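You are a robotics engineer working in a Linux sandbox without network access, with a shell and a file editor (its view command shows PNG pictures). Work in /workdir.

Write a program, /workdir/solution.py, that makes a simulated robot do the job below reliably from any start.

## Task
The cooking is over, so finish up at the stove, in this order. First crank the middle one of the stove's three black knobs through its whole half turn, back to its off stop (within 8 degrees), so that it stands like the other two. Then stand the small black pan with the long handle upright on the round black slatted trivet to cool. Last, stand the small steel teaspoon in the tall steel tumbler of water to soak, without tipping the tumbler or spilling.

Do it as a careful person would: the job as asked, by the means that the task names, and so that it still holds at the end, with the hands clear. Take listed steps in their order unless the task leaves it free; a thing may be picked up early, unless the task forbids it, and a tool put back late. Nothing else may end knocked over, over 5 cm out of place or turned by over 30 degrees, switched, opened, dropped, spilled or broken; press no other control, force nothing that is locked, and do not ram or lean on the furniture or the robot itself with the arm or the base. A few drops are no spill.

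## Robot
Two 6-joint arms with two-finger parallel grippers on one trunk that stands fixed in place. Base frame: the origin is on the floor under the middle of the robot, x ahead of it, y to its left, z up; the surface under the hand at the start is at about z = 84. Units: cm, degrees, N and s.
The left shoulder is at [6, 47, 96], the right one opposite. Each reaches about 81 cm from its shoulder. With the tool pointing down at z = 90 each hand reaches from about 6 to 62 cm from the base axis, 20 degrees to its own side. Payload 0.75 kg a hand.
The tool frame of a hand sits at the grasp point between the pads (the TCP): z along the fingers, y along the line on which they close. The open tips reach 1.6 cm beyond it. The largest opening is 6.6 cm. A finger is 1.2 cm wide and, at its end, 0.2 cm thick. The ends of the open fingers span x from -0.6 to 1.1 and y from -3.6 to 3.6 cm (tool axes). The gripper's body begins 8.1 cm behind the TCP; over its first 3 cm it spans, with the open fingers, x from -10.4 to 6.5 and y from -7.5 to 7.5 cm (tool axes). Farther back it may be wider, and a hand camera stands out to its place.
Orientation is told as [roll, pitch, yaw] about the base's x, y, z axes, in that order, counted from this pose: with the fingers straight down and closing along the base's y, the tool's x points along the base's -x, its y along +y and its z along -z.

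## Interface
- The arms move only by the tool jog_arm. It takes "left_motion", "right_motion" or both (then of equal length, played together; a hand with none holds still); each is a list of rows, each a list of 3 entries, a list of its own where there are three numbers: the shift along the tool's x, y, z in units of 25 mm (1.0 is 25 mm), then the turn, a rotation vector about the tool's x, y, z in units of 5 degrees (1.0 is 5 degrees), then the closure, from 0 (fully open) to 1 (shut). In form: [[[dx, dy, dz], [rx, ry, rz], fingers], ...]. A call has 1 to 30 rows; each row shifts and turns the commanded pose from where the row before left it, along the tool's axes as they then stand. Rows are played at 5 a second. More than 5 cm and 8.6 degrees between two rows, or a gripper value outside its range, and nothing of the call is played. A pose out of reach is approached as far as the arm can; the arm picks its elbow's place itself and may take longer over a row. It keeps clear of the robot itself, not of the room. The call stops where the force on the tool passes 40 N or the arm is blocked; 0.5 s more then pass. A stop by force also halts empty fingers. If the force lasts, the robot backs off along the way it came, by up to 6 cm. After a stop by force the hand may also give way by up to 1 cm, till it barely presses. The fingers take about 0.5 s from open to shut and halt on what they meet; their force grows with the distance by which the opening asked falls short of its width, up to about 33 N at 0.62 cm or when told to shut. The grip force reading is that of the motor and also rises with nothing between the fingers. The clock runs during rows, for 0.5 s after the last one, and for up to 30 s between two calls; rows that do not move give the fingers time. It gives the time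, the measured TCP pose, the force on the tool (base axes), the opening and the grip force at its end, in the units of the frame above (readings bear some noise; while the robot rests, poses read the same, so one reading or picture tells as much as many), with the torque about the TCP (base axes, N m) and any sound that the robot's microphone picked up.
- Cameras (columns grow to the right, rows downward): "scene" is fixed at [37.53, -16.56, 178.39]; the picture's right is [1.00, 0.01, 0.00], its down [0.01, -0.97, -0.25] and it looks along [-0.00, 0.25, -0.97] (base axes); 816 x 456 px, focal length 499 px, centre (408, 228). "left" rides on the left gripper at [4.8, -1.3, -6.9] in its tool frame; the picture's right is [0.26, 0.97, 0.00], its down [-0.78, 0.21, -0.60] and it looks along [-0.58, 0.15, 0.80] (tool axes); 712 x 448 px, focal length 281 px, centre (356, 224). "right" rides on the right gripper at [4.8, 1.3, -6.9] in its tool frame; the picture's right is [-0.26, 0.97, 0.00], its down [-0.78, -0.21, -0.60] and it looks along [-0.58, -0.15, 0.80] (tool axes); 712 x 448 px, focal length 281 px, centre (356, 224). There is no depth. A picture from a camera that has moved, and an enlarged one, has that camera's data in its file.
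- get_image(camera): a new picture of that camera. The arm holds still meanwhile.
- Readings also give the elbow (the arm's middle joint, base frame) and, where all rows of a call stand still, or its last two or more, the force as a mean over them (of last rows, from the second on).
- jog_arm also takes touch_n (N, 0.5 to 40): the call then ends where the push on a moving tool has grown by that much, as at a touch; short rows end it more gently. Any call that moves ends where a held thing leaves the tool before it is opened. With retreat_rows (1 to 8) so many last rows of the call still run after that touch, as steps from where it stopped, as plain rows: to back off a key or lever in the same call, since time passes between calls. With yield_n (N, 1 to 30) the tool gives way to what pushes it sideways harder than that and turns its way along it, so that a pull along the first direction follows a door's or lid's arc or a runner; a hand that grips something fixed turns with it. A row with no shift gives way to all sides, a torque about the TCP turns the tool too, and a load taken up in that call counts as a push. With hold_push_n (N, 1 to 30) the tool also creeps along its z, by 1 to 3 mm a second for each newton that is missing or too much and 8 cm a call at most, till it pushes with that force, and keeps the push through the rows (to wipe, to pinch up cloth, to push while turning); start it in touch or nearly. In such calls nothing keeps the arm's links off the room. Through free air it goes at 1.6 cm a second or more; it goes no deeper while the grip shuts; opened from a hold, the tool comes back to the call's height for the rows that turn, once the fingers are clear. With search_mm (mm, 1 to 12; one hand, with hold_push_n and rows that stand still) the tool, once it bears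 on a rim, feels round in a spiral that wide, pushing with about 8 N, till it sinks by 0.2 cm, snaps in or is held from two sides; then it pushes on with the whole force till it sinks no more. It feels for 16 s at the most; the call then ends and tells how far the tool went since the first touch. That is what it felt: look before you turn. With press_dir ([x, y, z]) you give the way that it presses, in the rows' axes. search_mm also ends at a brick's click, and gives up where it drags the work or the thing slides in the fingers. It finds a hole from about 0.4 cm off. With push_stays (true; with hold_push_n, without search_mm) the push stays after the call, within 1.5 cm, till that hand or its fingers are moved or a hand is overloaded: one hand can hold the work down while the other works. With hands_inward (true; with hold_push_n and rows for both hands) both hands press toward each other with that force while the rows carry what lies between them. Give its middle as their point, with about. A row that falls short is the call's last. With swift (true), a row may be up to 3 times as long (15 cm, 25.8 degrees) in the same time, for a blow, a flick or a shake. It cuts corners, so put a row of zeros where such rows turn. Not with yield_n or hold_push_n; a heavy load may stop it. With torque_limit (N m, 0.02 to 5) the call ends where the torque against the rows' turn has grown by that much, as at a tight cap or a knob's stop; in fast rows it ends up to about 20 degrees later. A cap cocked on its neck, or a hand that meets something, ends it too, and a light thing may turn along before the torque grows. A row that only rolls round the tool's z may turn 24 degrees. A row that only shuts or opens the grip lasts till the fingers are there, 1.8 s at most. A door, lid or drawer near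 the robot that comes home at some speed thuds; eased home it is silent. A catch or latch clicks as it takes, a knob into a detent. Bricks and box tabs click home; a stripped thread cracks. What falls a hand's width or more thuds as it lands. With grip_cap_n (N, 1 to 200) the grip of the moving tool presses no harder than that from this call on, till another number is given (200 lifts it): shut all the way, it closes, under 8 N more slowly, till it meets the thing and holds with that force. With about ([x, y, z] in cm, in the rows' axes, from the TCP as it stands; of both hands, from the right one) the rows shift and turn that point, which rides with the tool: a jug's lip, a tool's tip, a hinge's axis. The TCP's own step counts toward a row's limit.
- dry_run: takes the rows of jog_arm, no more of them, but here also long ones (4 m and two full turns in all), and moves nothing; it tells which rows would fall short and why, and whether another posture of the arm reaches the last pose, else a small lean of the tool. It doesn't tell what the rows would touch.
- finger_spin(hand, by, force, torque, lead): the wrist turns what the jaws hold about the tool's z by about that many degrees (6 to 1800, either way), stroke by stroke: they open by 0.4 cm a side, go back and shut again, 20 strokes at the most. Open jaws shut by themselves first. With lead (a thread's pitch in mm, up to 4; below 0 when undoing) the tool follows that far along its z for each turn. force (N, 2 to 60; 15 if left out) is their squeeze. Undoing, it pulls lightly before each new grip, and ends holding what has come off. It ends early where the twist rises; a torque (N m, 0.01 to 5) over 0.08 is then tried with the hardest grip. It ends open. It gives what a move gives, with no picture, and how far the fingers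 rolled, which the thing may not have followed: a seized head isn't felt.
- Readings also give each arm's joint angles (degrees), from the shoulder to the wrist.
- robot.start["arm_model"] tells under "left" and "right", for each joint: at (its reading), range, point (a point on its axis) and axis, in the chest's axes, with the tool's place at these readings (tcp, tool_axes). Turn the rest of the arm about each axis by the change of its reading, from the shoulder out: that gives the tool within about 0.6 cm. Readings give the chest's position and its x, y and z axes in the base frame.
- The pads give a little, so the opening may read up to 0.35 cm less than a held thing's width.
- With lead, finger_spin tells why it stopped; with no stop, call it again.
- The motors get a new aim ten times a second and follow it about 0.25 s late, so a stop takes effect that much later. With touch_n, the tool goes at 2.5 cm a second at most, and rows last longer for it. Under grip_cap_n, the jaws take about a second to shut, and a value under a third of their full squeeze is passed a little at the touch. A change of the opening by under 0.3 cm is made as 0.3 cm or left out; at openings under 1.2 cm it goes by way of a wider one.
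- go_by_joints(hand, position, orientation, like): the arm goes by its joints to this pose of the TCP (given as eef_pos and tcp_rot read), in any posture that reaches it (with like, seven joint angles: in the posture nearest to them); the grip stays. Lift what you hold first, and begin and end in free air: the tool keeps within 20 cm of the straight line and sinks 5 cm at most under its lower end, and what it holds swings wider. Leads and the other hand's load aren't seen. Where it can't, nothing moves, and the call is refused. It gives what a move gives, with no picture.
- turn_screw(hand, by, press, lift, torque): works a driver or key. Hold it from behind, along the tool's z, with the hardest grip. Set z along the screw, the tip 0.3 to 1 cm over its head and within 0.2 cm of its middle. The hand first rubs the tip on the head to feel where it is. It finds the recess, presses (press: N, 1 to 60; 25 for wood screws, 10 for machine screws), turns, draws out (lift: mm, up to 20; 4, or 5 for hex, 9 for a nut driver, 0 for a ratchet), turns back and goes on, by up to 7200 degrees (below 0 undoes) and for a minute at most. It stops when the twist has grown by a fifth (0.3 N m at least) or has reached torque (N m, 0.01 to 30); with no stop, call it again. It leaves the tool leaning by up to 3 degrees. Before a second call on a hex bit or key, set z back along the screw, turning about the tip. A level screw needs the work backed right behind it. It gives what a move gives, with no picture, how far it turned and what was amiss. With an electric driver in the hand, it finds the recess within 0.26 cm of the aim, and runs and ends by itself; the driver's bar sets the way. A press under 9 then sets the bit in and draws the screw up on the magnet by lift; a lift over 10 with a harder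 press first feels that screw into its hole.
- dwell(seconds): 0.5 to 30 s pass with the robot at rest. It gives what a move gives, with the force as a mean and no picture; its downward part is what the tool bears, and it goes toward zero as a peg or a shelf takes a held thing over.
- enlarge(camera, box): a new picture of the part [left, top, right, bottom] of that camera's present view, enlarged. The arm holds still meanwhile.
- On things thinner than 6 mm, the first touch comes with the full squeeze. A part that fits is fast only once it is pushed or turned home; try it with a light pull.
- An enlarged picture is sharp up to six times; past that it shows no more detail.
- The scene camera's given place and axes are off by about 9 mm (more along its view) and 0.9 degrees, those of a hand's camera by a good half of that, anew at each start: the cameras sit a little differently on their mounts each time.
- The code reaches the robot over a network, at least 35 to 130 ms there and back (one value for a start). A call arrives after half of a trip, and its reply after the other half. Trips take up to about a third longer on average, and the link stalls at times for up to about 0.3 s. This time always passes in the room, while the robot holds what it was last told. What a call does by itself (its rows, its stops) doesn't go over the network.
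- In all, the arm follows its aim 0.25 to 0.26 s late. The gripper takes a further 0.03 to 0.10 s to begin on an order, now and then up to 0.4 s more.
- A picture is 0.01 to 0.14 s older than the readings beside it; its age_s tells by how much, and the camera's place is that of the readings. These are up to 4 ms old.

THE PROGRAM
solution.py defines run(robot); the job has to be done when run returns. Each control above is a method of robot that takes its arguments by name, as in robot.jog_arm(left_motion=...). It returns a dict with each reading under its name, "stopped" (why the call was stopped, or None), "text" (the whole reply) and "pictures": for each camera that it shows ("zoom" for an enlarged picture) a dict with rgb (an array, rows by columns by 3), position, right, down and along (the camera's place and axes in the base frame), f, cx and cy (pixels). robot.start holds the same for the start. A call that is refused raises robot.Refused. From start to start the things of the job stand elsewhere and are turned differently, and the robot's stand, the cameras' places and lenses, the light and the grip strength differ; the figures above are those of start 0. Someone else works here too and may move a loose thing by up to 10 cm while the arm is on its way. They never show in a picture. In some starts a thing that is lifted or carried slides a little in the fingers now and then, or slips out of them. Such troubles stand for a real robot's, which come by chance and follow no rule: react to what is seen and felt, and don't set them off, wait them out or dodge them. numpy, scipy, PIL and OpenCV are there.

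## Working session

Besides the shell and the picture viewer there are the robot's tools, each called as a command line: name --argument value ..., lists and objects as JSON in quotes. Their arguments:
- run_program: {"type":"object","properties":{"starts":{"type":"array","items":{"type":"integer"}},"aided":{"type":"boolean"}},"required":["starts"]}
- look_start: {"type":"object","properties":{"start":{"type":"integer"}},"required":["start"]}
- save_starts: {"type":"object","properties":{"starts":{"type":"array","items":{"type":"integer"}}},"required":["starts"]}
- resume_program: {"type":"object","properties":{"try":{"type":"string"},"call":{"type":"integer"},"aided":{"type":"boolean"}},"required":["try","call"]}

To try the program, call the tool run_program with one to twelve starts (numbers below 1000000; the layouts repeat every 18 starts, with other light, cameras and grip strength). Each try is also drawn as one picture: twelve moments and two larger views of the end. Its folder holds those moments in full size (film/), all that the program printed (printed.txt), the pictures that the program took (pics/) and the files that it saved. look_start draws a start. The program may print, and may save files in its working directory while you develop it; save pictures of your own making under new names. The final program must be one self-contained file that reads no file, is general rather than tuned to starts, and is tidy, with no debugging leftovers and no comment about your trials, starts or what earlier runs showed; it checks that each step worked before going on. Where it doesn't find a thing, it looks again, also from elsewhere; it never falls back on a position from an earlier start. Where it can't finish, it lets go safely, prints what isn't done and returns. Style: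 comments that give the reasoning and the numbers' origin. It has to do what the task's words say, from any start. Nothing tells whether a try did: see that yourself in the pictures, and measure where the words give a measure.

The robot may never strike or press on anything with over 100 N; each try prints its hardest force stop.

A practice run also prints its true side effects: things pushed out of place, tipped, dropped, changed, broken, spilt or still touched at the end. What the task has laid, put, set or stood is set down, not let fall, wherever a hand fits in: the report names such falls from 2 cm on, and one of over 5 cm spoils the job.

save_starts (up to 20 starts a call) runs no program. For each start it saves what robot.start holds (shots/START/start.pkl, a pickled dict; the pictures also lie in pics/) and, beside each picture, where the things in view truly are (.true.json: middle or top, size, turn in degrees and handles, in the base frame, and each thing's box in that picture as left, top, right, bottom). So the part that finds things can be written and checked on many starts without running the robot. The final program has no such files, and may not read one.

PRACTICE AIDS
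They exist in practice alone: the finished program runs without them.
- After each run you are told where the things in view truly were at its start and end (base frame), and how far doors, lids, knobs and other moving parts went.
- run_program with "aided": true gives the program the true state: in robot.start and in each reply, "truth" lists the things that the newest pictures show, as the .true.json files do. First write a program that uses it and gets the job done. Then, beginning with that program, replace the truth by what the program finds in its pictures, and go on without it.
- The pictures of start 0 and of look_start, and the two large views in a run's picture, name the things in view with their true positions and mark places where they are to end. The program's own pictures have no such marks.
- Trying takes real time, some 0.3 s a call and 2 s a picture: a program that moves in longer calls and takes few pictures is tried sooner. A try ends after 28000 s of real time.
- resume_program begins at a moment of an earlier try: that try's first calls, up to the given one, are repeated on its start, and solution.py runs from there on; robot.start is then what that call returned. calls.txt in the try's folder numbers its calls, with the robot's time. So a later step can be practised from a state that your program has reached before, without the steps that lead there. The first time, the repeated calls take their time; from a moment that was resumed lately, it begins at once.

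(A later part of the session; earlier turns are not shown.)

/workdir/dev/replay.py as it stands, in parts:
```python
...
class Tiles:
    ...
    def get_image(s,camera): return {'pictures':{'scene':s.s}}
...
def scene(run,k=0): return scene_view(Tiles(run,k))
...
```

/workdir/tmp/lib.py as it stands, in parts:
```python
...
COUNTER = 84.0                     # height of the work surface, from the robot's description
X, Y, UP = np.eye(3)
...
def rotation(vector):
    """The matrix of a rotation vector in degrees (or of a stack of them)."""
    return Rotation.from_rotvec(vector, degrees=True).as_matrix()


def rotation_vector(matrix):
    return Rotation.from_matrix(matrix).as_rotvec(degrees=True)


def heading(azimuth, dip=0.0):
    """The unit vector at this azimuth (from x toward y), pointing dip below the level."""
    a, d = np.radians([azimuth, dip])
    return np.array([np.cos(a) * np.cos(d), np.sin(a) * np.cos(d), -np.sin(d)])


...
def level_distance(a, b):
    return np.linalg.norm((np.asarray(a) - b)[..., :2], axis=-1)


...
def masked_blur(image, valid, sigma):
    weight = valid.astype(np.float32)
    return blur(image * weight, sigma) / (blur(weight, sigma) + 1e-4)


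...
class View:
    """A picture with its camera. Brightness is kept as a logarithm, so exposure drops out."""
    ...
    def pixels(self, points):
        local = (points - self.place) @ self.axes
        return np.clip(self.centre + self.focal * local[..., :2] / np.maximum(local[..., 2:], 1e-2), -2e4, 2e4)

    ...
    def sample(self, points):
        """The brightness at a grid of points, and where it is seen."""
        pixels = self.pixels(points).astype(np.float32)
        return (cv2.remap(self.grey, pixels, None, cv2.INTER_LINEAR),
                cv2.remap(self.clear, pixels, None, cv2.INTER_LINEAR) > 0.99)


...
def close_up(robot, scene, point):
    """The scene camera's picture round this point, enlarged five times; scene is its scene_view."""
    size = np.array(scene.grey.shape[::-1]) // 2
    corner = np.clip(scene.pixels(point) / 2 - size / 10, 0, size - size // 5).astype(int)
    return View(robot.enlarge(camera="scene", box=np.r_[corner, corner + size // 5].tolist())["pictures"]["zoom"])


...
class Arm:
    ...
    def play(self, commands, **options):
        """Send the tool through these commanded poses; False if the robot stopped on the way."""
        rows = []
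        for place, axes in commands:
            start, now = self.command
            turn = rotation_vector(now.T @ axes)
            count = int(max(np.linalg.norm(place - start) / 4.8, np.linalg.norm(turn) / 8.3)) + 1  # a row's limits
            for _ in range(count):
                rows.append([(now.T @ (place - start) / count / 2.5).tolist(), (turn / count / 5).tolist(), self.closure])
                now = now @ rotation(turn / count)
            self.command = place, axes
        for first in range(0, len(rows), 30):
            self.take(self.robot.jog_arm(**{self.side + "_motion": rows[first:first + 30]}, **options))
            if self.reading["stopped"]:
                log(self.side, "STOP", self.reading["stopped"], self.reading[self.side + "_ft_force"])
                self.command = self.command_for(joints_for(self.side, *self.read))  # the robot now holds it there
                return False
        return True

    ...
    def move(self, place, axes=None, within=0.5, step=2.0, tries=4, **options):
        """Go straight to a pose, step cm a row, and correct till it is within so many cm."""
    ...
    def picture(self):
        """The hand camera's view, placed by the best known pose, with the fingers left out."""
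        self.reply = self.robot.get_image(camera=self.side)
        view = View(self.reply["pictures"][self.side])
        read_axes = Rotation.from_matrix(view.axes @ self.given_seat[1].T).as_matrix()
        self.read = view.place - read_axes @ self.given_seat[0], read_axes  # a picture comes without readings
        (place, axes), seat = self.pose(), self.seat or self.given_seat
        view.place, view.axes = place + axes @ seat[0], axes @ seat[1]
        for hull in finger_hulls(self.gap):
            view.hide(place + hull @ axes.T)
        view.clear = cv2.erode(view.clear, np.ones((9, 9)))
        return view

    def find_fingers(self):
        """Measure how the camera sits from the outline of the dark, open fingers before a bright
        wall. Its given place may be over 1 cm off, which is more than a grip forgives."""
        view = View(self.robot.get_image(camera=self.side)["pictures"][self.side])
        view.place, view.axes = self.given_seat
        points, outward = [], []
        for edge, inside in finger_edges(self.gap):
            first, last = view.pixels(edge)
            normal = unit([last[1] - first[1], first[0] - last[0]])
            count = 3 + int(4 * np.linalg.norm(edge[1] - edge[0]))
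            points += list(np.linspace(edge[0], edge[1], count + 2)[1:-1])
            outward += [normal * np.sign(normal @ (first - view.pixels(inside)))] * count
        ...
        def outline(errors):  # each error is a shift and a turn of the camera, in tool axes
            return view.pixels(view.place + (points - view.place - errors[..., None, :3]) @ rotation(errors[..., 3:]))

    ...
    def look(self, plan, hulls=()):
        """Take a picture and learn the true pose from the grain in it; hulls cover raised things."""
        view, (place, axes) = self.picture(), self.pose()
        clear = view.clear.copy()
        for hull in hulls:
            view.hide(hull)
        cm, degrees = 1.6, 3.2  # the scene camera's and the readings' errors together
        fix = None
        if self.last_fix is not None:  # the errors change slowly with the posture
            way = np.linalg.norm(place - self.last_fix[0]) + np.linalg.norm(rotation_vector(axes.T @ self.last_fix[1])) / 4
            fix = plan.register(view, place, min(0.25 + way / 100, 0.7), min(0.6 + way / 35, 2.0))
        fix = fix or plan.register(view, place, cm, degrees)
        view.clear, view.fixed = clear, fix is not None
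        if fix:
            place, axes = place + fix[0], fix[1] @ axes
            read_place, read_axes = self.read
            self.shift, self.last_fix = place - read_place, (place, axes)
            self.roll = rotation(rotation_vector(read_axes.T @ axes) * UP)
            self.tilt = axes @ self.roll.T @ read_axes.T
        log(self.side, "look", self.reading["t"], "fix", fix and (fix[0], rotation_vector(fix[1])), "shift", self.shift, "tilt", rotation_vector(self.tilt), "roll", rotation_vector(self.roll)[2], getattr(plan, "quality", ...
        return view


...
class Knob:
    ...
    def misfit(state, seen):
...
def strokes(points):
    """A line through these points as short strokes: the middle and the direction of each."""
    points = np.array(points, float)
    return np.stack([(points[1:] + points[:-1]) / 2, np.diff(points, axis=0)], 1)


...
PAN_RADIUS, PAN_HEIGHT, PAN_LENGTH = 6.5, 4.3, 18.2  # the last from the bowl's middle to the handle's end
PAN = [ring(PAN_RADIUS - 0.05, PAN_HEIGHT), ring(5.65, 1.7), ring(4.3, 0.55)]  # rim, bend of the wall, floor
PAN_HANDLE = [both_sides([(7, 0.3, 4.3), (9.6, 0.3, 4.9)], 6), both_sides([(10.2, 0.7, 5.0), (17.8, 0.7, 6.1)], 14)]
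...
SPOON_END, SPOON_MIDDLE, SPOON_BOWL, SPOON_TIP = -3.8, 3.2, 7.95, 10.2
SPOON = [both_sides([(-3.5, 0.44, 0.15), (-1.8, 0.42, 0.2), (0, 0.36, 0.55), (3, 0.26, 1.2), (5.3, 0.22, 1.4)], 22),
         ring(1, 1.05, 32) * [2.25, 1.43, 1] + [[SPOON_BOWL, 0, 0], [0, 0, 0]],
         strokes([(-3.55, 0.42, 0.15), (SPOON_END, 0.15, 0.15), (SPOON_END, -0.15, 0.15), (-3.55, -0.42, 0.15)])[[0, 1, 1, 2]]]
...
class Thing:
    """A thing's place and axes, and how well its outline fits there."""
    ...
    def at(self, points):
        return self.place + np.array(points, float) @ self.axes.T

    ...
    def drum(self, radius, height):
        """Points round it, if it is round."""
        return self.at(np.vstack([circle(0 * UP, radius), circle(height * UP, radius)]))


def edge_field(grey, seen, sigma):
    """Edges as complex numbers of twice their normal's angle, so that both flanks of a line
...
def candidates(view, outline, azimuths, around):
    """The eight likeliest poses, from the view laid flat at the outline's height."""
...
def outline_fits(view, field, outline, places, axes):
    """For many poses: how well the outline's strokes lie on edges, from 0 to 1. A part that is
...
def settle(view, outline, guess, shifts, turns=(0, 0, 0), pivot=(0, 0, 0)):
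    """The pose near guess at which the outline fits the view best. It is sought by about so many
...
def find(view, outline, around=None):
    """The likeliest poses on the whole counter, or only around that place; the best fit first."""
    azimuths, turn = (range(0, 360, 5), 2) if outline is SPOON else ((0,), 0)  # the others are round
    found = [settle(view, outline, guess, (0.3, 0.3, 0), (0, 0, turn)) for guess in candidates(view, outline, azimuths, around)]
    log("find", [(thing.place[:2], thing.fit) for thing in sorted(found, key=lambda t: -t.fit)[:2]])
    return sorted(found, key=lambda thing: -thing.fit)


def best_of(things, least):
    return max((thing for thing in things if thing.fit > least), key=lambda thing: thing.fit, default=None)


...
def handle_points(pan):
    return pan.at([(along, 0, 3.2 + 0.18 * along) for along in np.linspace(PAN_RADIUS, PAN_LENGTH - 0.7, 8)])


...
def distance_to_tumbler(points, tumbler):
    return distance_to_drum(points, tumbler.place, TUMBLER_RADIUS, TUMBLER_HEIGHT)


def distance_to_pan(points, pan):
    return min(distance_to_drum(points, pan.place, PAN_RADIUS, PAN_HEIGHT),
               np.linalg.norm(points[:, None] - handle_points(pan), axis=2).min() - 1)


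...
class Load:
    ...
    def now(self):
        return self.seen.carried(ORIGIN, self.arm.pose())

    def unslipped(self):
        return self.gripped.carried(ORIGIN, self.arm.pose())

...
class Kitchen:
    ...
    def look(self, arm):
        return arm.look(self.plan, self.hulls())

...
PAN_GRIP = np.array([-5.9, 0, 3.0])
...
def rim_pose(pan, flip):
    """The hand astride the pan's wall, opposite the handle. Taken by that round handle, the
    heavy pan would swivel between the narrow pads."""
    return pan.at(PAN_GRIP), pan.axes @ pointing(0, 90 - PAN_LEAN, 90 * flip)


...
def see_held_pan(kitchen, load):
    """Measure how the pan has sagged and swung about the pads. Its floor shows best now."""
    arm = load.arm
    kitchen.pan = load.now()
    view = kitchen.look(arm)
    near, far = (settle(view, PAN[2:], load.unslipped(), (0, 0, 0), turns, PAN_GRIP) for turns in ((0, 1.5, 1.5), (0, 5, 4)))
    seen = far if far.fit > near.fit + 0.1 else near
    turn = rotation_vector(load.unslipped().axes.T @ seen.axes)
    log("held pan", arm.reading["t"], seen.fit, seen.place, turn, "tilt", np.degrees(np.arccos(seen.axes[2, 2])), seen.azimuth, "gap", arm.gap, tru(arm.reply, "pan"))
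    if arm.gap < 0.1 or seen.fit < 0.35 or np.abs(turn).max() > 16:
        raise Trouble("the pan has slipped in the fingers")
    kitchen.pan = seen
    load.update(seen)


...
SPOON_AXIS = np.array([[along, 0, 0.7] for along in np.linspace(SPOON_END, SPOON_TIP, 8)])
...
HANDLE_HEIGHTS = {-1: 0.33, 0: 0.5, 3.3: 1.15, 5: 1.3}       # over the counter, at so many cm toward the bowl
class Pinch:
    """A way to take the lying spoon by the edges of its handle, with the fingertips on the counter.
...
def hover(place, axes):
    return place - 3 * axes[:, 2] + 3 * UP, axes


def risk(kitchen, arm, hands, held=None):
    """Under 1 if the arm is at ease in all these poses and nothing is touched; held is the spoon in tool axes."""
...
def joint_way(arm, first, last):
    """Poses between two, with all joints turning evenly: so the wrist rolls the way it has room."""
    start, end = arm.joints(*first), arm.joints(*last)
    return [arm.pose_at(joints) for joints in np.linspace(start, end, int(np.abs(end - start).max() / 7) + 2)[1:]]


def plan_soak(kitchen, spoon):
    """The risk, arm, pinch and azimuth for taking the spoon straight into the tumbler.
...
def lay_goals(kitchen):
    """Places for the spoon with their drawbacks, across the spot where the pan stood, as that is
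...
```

View /workdir/runs/029_start41/film.png

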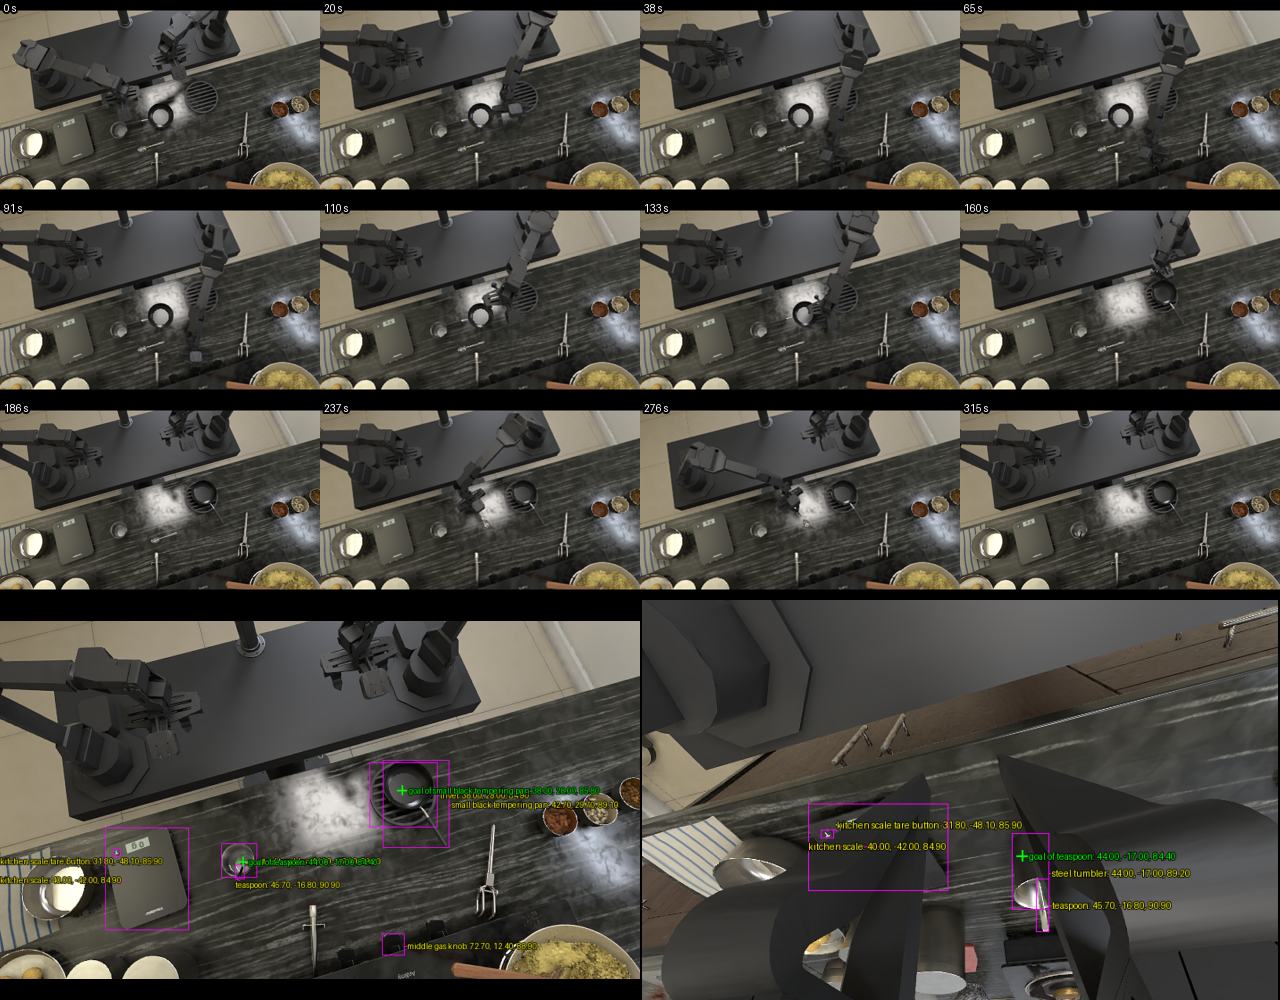

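```bash
cd /workdir && cat > dev/final.py <<'E'
"""src -> clean single file"""
import glob,re,sys
s=''.join(open(f).read() for f in sorted(glob.glob('/workdir/src/[a-z]_*.py')))
s='\n'.join(l for l in s.split('\n') if not re.match(r'\s*(log\(|self\.quality =|self\.name =|note =)',l))
for a,b in [('''        self.reply = self.robot.get_image(camera=self.side)
        view = View(self.reply["pictures"][self.side])''','''        view = View(self.robot.get_image(camera=self.side)["pictures"][self.side])'''),
            ('view.clear, view.fixed = clear, fix is not None','view.clear = clear')]:
    assert a in s; s=s.replace(a,b)
s=re.sub(r'\n{4,}','\n\n\n',s).rstrip('\n')+'\n'
open(sys.argv[1],'w').write(s)
E
python3 dev/final.py tmp/final.py && python3 -m py_compile tmp/final.py && wc tmp/final.py; grep -n "log(\|tru(\|truth\|reply\b" tmp/final.py | cut -c1-140; awk 'length>120' tmp/final.py | wc -l;  awk 'length>130' tmp/final.py | wc -l; python3 -m pyflakes tmp/final.py 2>&1 | head; cat src/b_kin.py
```

```text
 1475  9589 75112 tmp/final.py
167:        self.grey = np.log(self.rgb.mean(2) + 8)
233:        seen = seen & (grey < np.log(225 + 8))
336:    def take(self, reply):
337:        self.reading = reply
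338:        turn = Rotation.from_euler("xyz", reply[self.side + "_tcp_rot"], degrees=True)
339:        self.read = np.array(reply[self.side + "_eef_pos"], float), turn.as_matrix() @ DOWN
340:        self.gap = reply[self.side + "_finger_gap"]
550:        dimmer = np.log(seen[:, 4] / seen[:, 4].max())
32
10
python3.13: No module named pyflakes
# -------------------------------------------------------------------------------- kinematics

# From robot.start["arm_model"]: shoulder to elbow, elbow to wrist, wrist to TCP, and the angle
# by which the elbow stands off the upper arm's axis. The third of the seven joints stays at 0.
UPPER_ARM, FOREARM, HAND, ELBOW_OFFSET = 30.59, 30.0, 20.0, 11.25
JOINT_RANGE = np.array([[-175, -104, 2, -170, -105, -165], [175, 70, 178, 170, 126, 165]])
SIDES = {"left": 1, "right": -1}


def shoulder(side):
    return np.array([6.0, 47.0 * SIDES[side], 96.0])


def stretch(side, place, axes):
    """How far the wrist is from the shoulder; the straight arm has 60.6 cm."""
    return np.linalg.norm(place - HAND * axes[:, 2] - shoulder(side))


def joints_for(side, place, axes):
    """The six joint angles for a pose, with the elbow up and the wrist bent the positive way."""
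    wrist = place - HAND * axes[:, 2] - shoulder(side)
    span = min(np.linalg.norm(wrist), UPPER_ARM + FOREARM - 1e-3)
    line = np.degrees(np.arctan2(np.hypot(wrist[0], wrist[1]), wrist[2]))
    upper, fore = (np.degrees(np.arccos((a * a + span * span - b * b) / (2 * a * span)))
                   for a, b in ((UPPER_ARM, FOREARM), (FOREARM, UPPER_ARM)))
    swing, lift = azimuth_of(wrist), line - upper - ELBOW_OFFSET
    forearm = rotation(swing * UP) @ rotation((line + fore) * Y)
    twist, bend, roll = Rotation.from_matrix(forearm.T @ axes).as_euler("ZYZ", degrees=True)
    mirror = -SIDES[side]
    return np.array([mirror * swing, lift, line + fore - lift, mirror * twist, bend, mirror * roll])


def pose_for(side, joints):
    swing, lift, elbow, twist, bend, roll = joints
    mirror = -SIDES[side]
    plane = rotation(mirror * swing * UP)
    upper, fore = plane @ rotation((lift + ELBOW_OFFSET) * Y), plane @ rotation((lift + elbow) * Y)
    axes = fore @ Rotation.from_euler("ZYZ", [mirror * twist, bend, mirror * roll], degrees=True).as_matrix()
    return shoulder(side) + UPPER_ARM * upper[:, 2] + FOREARM * fore[:, 2] + HAND * axes[:, 2], axes


def lags(side, joints):
    """By how many degrees each joint trails its command while it falls, and while it rises.

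    Read off the joint angles after moves either way. The shoulder's sag and friction grow with
    the lever of the arm's weight, for which the middle of the hand stands here.
    """
    place, axes = pose_for(side, joints)
    lever = level_distance(place - HAND / 2 * axes[:, 2], shoulder(side))
    return np.array([[-0.17, -0.25 - 0.045 * lever, -0.8, -0.3, -0.25, -0.33],
                     [0.17, 0.4 - 0.012 * lever, 0.08, 0.3, 0.25, 0.28]])


def strain(side, place, axes):
    """0 for a comfortable pose, 1 or more for one that is not to be used.

    A nearly straight elbow shows its friction as a force that stops calls, a nearly straight
    wrist whirls its two rolling joints, and every joint needs room for corrections.
    """
    joints = joints_for(side, place, axes)
    room = np.minimum(joints - JOINT_RANGE[0], JOINT_RANGE[1] - joints).min()
    return max(0, (stretch(side, place, axes) - 55) / 4, (25 - joints[4]) / 15, (16 - room) / 10)
```

```bash
cd /workdir && python3 dev/final.py tmp/final.py; awk 'length>120 {print NR": "$0}' tmp/final.py
```

```text
207:         gain = np.median(plain["rgb"][top:top + height, left:left + width]) / max(np.median(part), 1)  # each has its own exposure
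371:                 rows.append([(now.T @ (place - start) / count / 2.5).tolist(), (turn / count / 5).tolist(), self.closure])
474:             fit = least_squares(lambda e: np.r_[np.sum((outline(e) - edges) * outward, 1), 1.2 * e[3:]], error, loss="soft_l1")
488:             way = np.linalg.norm(place - self.last_fix[0]) + np.linalg.norm(rotation_vector(axes.T @ self.last_fix[1])) / 4
530:             if wide > 2.5 * narrow and area > 0.7 * 12 * np.sqrt(wide * max(narrow, 0)):  # slim and solid, unlike letters
568:             state = min((np.r_[front, 0, 0, left] for left in range(0, 181, 20)), key=lambda s: np.abs(misfit(s, seen)).sum())
608:          strokes([(-3.55, 0.42, 0.15), (SPOON_END, 0.15, 0.15), (SPOON_END, -0.15, 0.15), (-3.55, -0.42, 0.15)])[[0, 1, 1, 2]]]
657:                 score += field[i:i + rows, j:j + columns] @ np.float32([np.cos(angle), np.sin(angle)]) / len(part) ** 0.5
676:         edges, seen = (cv2.remap(image, pixels.astype(np.float32), None, cv2.INTER_LINEAR) for image in (field, view.clear))
703:     found = [settle(view, outline, guess, (0.3, 0.3, 0), (0, 0, turn)) for guess in candidates(view, outline, azimuths, around)]
714:     fits = outline_fits(view, edge_field(view.grey, view.clear > 0, 1.0), PAN_HANDLE, np.tile(pan.place, (len(axes), 1)), axes)
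715:     neck, grip = (view.sample(pan.place + (part[:, 0] * [1, 0, 1]) @ axes.transpose(0, 2, 1))[0].mean(1) for part in PAN_HANDLE)
855:             spoon = best_of([settle(close_up(self.robot, scene, guess.at(SPOON_MIDDLE * X)), SPOON, guess, (0.2, 0.2, 0), (0, 0, 1.5))
859:             self.last_spoon, self.backdrop = spoon, (scene.grey - masked_blur(scene.grey, view.clear > 0, 30)) * view.clear
1023:         gap = min(distance_to_tumbler(np.vstack([handle_points(pose), pose.drum(PAN_RADIUS, 4)]), tumbler) for pose in way)
1051:     near, far = (settle(view, PAN[2:], load.unslipped(), (0, 0, 0), turns, PAN_GRIP) for turns in ((0, 1.5, 1.5), (0, 5, 4)))
1072:     arm.move(pan.at(PAN_GRIP - 1.2 * X * (pan.place != kitchen.pan.place).any()), step=0.4, tries=1, free=False)  # the inner finger tows
1117:     """Whether the pan's floor (4.3 cm in radius) and its middle (5.9 cm toward the handle) are well within the trivet."""
1175:     room = min(distance_to_tumbler(body, kitchen.tumbler), distance_to_pan(body, kitchen.pan), body[:, 2].min() - COUNTER + 1)
1213:             plans.append((max(taking, soaking, risk(kitchen, arm, joint_way(arm, hover(*grip), hands[0])[::3], pinch.held)), azimuth))
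1221:     return [Thing(spoon.place + (goal.place - spoon.place) * part + lift * UP, rotation((spoon.azimuth + turn * part ** 2) * UP))
1234:                 danger = max(plan_soak(kitchen, Thing(goal.place, rotation((azimuth + off) * UP)))[0] for off in (-12, 12))  # it may shift
1243:     pinches = [Pinch(along, pitch, roll, swing) for along in HANDLE_HEIGHTS for pitch in (-50, -40, -20, 0, 20, 30, 40, 50)
1244:                for roll in (0, 180) for swing in (range(-45, 46, 15) if along <= 0 else [0])]  # pushed nearer the bowl, all of it slides
1245:     ways = sorted(((drawback + (lift > 2), goal, lift) for drawback, goal in lay_goals(kitchen) for lift in (1.6, 10)), key=lambda way: way[0])
1276:         seen = settle(kitchen.look(arm), SPOON, kitchen.spoon, (0.5, 0.5, 0), (8, 0, 3), SPOON_AXIS[4])  # it rocks on its bowl
1283:     arm.move(place - 0.4 * UP, axes, step=0.4, tries=1, free=False)  # the soft arm rests on the counter with a few newtons
1291:         pushed = Thing(kitchen.spoon.at(-1.45 * np.sign(pinch.swing) * Y), kitchen.spoon.axes)  # half the gap, less half the handle
1358:             axes = [held.axes @ rotation(swing * Y) @ rotation(roll * heading(0, -11)) for swing in (0, 25, -25, 50)]  # the handle's slope
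1359:             fits.append(max((settle(view, SPOON, Thing(held.at(pads) - turn @ pads, turn), *freedom, pads) for turn in axes), key=lambda seen: seen.fit))
1375:             fits.append(settle(view, end, Thing(upright.at(SPOON_BOWL * X) - SPOON_BOWL * axes[:, 0], axes), (0.15, 0.3, 0.3), (0, 6, 5), SPOON_BOWL * X).fit)
1475:     print(f"Not done: {'; '.join(undone)}. Troubles: {'; '.join(dict.fromkeys(troubles)) or 'none'}." if undone else "All done.")
```

```bash
cd /workdir && cp -r src tmp/src_029 && cat > tmp/tidy.py <<'E'
import glob
F={f:open(f).read() for f in glob.glob('src/*.py')}
def R(a,b):
    hit=[f for f in F if a in F[f]]
    assert len(hit)==1 and F[hit[0]].count(a)==1,(a,hit)
    F[hit[0]]=F[hit[0]].replace(a,b)
R('''        gain = np.median(plain["rgb"][top:top + height, left:left + width]) / max(np.median(part), 1)  # each has its own exposure
''','''        # Each quarter has its own exposure; what is burnt out stays white.
        gain = np.median(plain["rgb"][top:top + height, left:left + width]) / max(np.median(part), 1)
''')
R('''            for _ in range(count):
                rows.append([(now.T @ (place - start) / count / 2.5).tolist(), (turn / count / 5).tolist(), self.closure])
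''','''            for _ in range(count):
                shift = now.T @ (place - start) / count
                rows.append([(shift / 2.5).tolist(), (turn / count / 5).tolist(), self.closure])  # in a row's units
''')
R('''            fit = least_squares(lambda e: np.r_[np.sum((outline(e) - edges) * outward, 1), 1.2 * e[3:]], error, loss="soft_l1")
''','''            fit = least_squares(lambda e: np.r_[np.sum((outline(e) - edges) * outward, 1), 1.2 * e[3:]],
                                error, loss="soft_l1")
''')
R('''            way = np.linalg.norm(place - self.last_fix[0]) + np.linalg.norm(rotation_vector(axes.T @ self.last_fix[1])) / 4
''','''            turned = np.linalg.norm(rotation_vector(axes.T @ self.last_fix[1]))
            way = np.linalg.norm(place - self.last_fix[0]) + turned / 4
''')
R('''            if wide > 2.5 * narrow and area > 0.7 * 12 * np.sqrt(wide * max(narrow, 0)):  # slim and solid, unlike letters
''','''            # Slim and solid, unlike letters: a bar's side squared is 12 times its variance.
            if wide > 2.5 * narrow and area > 0.7 * 12 * np.sqrt(wide * max(narrow, 0)):
''')
R('''            state = min((np.r_[front, 0, 0, left] for left in range(0, 181, 20)), key=lambda s: np.abs(misfit(s, seen)).sum())
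''','''            state = min((np.r_[front, 0, 0, left] for left in range(0, 181, 20)),
                        key=lambda state: np.abs(misfit(state, seen)).sum())
''')
R('''         strokes([(-3.55, 0.42, 0.15), (SPOON_END, 0.15, 0.15), (SPOON_END, -0.15, 0.15), (-3.55, -0.42, 0.15)])[[0, 1, 1, 2]]]
''','''         strokes([(-3.55, 0.42, 0.15), (SPOON_END, 0.15, 0.15),
                  (SPOON_END, -0.15, 0.15), (-3.55, -0.42, 0.15)])[[0, 1, 1, 2]]]  # handle, bowl, the handle's end
''')
R('''                score += field[i:i + rows, j:j + columns] @ np.float32([np.cos(angle), np.sin(angle)]) / len(part) ** 0.5
''','''                expected = np.float32([np.cos(angle), np.sin(angle)])
                score += field[i:i + rows, j:j + columns] @ expected / len(part) ** 0.5
''')
R('''        edges, seen = (cv2.remap(image, pixels.astype(np.float32), None, cv2.INTER_LINEAR) for image in (field, view.clear))
''','''        edges, seen = (cv2.remap(image, pixels.astype(np.float32), None, cv2.INTER_LINEAR)
                       for image in (field, view.clear))
''')
R('''    found = [settle(view, outline, guess, (0.3, 0.3, 0), (0, 0, turn)) for guess in candidates(view, outline, azimuths, around)]
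''','''    found = [settle(view, outline, guess, (0.3, 0.3, 0), (0, 0, turn))
             for guess in candidates(view, outline, azimuths, around)]
''')
R('''    fits = outline_fits(view, edge_field(view.grey, view.clear > 0, 1.0), PAN_HANDLE, np.tile(pan.place, (len(axes), 1)), axes)
    neck, grip = (view.sample(pan.place + (part[:, 0] * [1, 0, 1]) @ axes.transpose(0, 2, 1))[0].mean(1) for part in PAN_HANDLE)
''','''    field = edge_field(view.grey, view.clear > 0, 1.0)
    fits = outline_fits(view, field, PAN_HANDLE, np.tile(pan.place, (len(axes), 1)), axes)
    neck, grip = (view.sample(pan.place + (part[:, 0] * [1, 0, 1]) @ axes.transpose(0, 2, 1))[0].mean(1)
                  for part in PAN_HANDLE)
''')
R('''            spoon = best_of([settle(close_up(self.robot, scene, guess.at(SPOON_MIDDLE * X)), SPOON, guess, (0.2, 0.2, 0), (0, 0, 1.5))
                             for guess in find(view, SPOON)[:5]], 0.69)
''','''            spoon = best_of([settle(close_up(self.robot, scene, guess.at(SPOON_MIDDLE * X)), SPOON, guess,
                                    (0.2, 0.2, 0), (0, 0, 1.5)) for guess in find(view, SPOON)[:5]], 0.69)
''')
R('''            self.last_spoon, self.backdrop = spoon, (scene.grey - masked_blur(scene.grey, view.clear > 0, 30)) * view.clear
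''','''            self.last_spoon = spoon
            self.backdrop = (scene.grey - masked_blur(scene.grey, view.clear > 0, 30)) * view.clear
''')
R('''    """The hand astride the pan's wall, opposite the handle. Taken by that round handle, the
    heavy pan would swivel between the narrow pads."""''','''    """The hand astride the pan's wall, opposite the handle. Taken by that round handle, the
    heavy pan would swivel between the narrow pads."""''')
R('''        gap = min(distance_to_tumbler(np.vstack([handle_points(pose), pose.drum(PAN_RADIUS, 4)]), tumbler) for pose in way)
''','''        gap = min(distance_to_tumbler(np.vstack([handle_points(pose), pose.drum(PAN_RADIUS, 4)]), tumbler)
                  for pose in way)
''')
R('''    near, far = (settle(view, PAN[2:], load.unslipped(), (0, 0, 0), turns, PAN_GRIP) for turns in ((0, 1.5, 1.5), (0, 5, 4)))
    seen = far if far.fit > near.fit + 0.1 else near
''','''    near, far = (settle(view, PAN[2:], load.unslipped(), (0, 0, 0), turns, PAN_GRIP)
                 for turns in ((0, 1.5, 1.5), (0, 5, 4)))
    seen = far if far.fit > near.fit + 0.1 else near  # a wide search may also catch on a reflection
''')
R('''    arm.move(pan.at(PAN_GRIP - 1.2 * X * (pan.place != kitchen.pan.place).any()), step=0.4, tries=1, free=False)  # the inner finger tows
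''','''    slack = 1.2 if level_distance(pan.place, kitchen.pan.place) > 0 else 0  # from the inner finger to the wall
    arm.move(pan.at(PAN_GRIP - slack * X), step=0.4, tries=1, free=False)
''')
R('''    """Whether the pan's floor (4.3 cm in radius) and its middle (5.9 cm toward the handle) are well within the trivet."""
''','''    """Whether the pan's floor (4.3 cm in radius) and the middle of its whole length (5.9 cm
    toward the handle) are well within the trivet."""
''')
R('''    room = min(distance_to_tumbler(body, kitchen.tumbler), distance_to_pan(body, kitchen.pan), body[:, 2].min() - COUNTER + 1)
''','''    room = min(distance_to_tumbler(body, kitchen.tumbler), distance_to_pan(body, kitchen.pan),
               body[:, 2].min() - COUNTER + 1)
''')
R('''            plans.append((max(taking, soaking, risk(kitchen, arm, joint_way(arm, hover(*grip), hands[0])[::3], pinch.held)), azimuth))
''','''            bringing = risk(kitchen, arm, joint_way(arm, hover(*grip), hands[0])[::3], pinch.held)
            plans.append((max(taking, bringing, soaking), azimuth))
''')
R('''    return [Thing(spoon.place + (goal.place - spoon.place) * part + lift * UP, rotation((spoon.azimuth + turn * part ** 2) * UP))
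            for part in np.linspace(0, 1, count)]
''','''    return [Thing(spoon.place + (goal.place - spoon.place) * part + lift * UP,
                  rotation((spoon.azimuth + turn * part ** 2) * UP)) for part in np.linspace(0, 1, count)]
''')
R('''                danger = max(plan_soak(kitchen, Thing(goal.place, rotation((azimuth + off) * UP)))[0] for off in (-12, 12))  # it may shift
''','''                danger = max(plan_soak(kitchen, Thing(goal.place, rotation((azimuth + off) * UP)))[0]
                             for off in (-12, 12))  # it may turn as the fingers open
''')
R('''    pinches = [Pinch(along, pitch, roll, swing) for along in HANDLE_HEIGHTS for pitch in (-50, -40, -20, 0, 20, 30, 40, 50)
               for roll in (0, 180) for swing in (range(-45, 46, 15) if along <= 0 else [0])]  # pushed nearer the bowl, all of it slides
    ways = sorted(((drawback + (lift > 2), goal, lift) for drawback, goal in lay_goals(kitchen) for lift in (1.6, 10)), key=lambda way: way[0])
''','''    pinches = [Pinch(along, pitch, roll, swing) for along in HANDLE_HEIGHTS
               for pitch in (-50, -40, -20, 0, 20, 30, 40, 50) for roll in (0, 180)
               for swing in (range(-45, 46, 15) if along <= 0 else [0])]  # pushed nearer the bowl, all of it slides
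    ways = sorted(((drawback + (lift > 2), goal, lift) for drawback, goal in lay_goals(kitchen) for lift in (1.6, 10)),
                  key=lambda way: way[0])
''')
R('''        seen = settle(kitchen.look(arm), SPOON, kitchen.spoon, (0.5, 0.5, 0), (8, 0, 3), SPOON_AXIS[4])  # it rocks on its bowl
''','''        view = kitchen.look(arm)
        seen = settle(view, SPOON, kitchen.spoon, (0.5, 0.5, 0), (8, 0, 3), SPOON_AXIS[4])  # it rocks on its bowl
''')
R('''    arm.move(place - 0.4 * UP, axes, step=0.4, tries=1, free=False)  # the soft arm rests on the counter with a few newtons
''','''    arm.move(place - 0.4 * UP, axes, step=0.4, tries=1, free=False)  # so the soft arm bears with a few newtons
''')
R('''        pushed = Thing(kitchen.spoon.at(-1.45 * np.sign(pinch.swing) * Y), kitchen.spoon.axes)  # half the gap, less half the handle
''','''        slack = 1.45 * np.sign(pinch.swing)  # half the gap, less half the handle
        pushed = Thing(kitchen.spoon.at(-slack * Y), kitchen.spoon.axes)
''')
R('''            axes = [held.axes @ rotation(swing * Y) @ rotation(roll * heading(0, -11)) for swing in (0, 25, -25, 50)]  # the handle's slope
            fits.append(max((settle(view, SPOON, Thing(held.at(pads) - turn @ pads, turn), *freedom, pads) for turn in axes), key=lambda seen: seen.fit))
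''','''            rolled = rotation(roll * heading(0, -11))  # the handle slopes by 11 degrees where it is held
            turns = [held.axes @ rotation(swing * Y) @ rolled for swing in (0, 25, -25, 50)]
            fits.append(best_of([settle(view, SPOON, Thing(held.at(pads) - turn @ pads, turn), *freedom, pads)
                                 for turn in turns], -1))
''')
R('''            fits.append(settle(view, end, Thing(upright.at(SPOON_BOWL * X) - SPOON_BOWL * axes[:, 0], axes), (0.15, 0.3, 0.3), (0, 6, 5), SPOON_BOWL * X).fit)
''','''            leaning = Thing(upright.at(SPOON_BOWL * X) - SPOON_BOWL * axes[:, 0], axes)
            fits.append(settle(view, end, leaning, (0.15, 0.3, 0.3), (0, 6, 5), SPOON_BOWL * X).fit)
''')
R('''    print(f"Not done: {'; '.join(undone)}. Troubles: {'; '.join(dict.fromkeys(troubles)) or 'none'}." if undone else "All done.")''',
'''    if undone:
        print(f"Not done: {'; '.join(undone)}. Troubles: {'; '.join(dict.fromkeys(troubles)) or 'none'}.")
    else:
        print("All done.")''')
for f in F: open(f,'w').write(F[f])
E
python3 tmp/tidy.py && python3 dev/final.py tmp/final.py && awk 'length>120 {print NR": "$0}' tmp/final.py; cat > tmp/unused.py <<'E'
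import ast,re,sys,collections
s=open(sys.argv[1]).read(); t=ast.parse(s)
loads=collections.Counter(n.id for n in ast.walk(t) if isinstance(n,ast.Name) and isinstance(n.ctx,ast.Load))
attrs=collections.Counter(n.attr for n in ast.walk(t) if isinstance(n,ast.Attribute) and isinstance(n.ctx,ast.Load))
for n in ast.walk(t):
    if isinstance(n,(ast.FunctionDef,ast.ClassDef)) and not loads[n.name] and not attrs[n.name] and n.name not in('__init__','run'): print('def',n.name)
    if isinstance(n,ast.Attribute) and isinstance(n.ctx,ast.Store) and not attrs[n.attr]: print('attr',n.attr)
    if isinstance(n,ast.alias) and not loads[n.asname or n.name]: print('import',n.name)
    if isinstance(n,ast.FunctionDef):
        l={m.id for m in ast.walk(n) if isinstance(m,ast.Name) and isinstance(m.ctx,ast.Load)}
        for m in ast.walk(n):
            nm=m.id if isinstance(m,ast.Name) and isinstance(m.ctx,ast.Store) else m.arg if isinstance(m,ast.arg) else None
            if nm and nm not in l and nm not in('_','self'): print('local',n.name,nm)
for n in t.body:
    if isinstance(n,ast.Assign):
        for m in ast.walk(n):
            if isinstance(m,ast.Name) and isinstance(m.ctx,ast.Store) and not loads[m.id]: print('const',m.id)
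import builtins
stores={n.id for n in ast.walk(t) if isinstance(n,ast.Name) and isinstance(n.ctx,ast.Store)}|{n.arg for n in ast.walk(t) if isinstance(n,ast.arg)}|{n.name for n in ast.walk(t) if isinstance(n,(ast.FunctionDef,ast.ClassDef,ast.ExceptHandler))}|{n.asname or n.name for n in ast.walk(t) if isinstance(n,ast.alias)}
print('undefined',[k for k in loads if k not in stores and not hasattr(builtins,k)])
E
python3 tmp/unused.py tmp/final.py
```

```text
local candidates score
local candidates score
undefined []
```

```bash
cd /workdir && python3 dev/final.py solution.py && cp solution.py tmp/final_v1.py && python3 -m py_compile solution.py; grep -n -i "start\b\|trial\|run \|debug\|print" solution.py | grep -v "start," | cut -c1-150 | head -30
```

```text
84:# From robot.start["arm_model"]: shoulder to elbow, elbow to wrist, wrist to TCP, and the angle
195:    """Points on a level plane; box is (least x, least y, most x, most y), rows run along x."""
325:        self.take(robot.start)
327:        camera = View(robot.start["pictures"][side])
370:            count = int(max(np.linalg.norm(place - start) / 4.8, np.linalg.norm(turn) / 8.3)) + 1  # a row's limits
372:                shift = now.T @ (place - start) / count
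406:        count = int(max(np.linalg.norm(place - start) / step, np.linalg.norm(turn) / min(7, 4 * step))) + 1
407:        return [(start + (place - start) * k / count, now @ rotation(turn * k / count)) for k in range(1, count + 1)]
1027:    return [Thing(start + (end - start) * part, rotation((pan.azimuth + turn * part ** 2) * UP))
1503:        print(f"Not done: {'; '.join(undone)}. Troubles: {'; '.join(dict.fromkeys(troubles)) or 'none'}.")
1505:        print("All done.")
```

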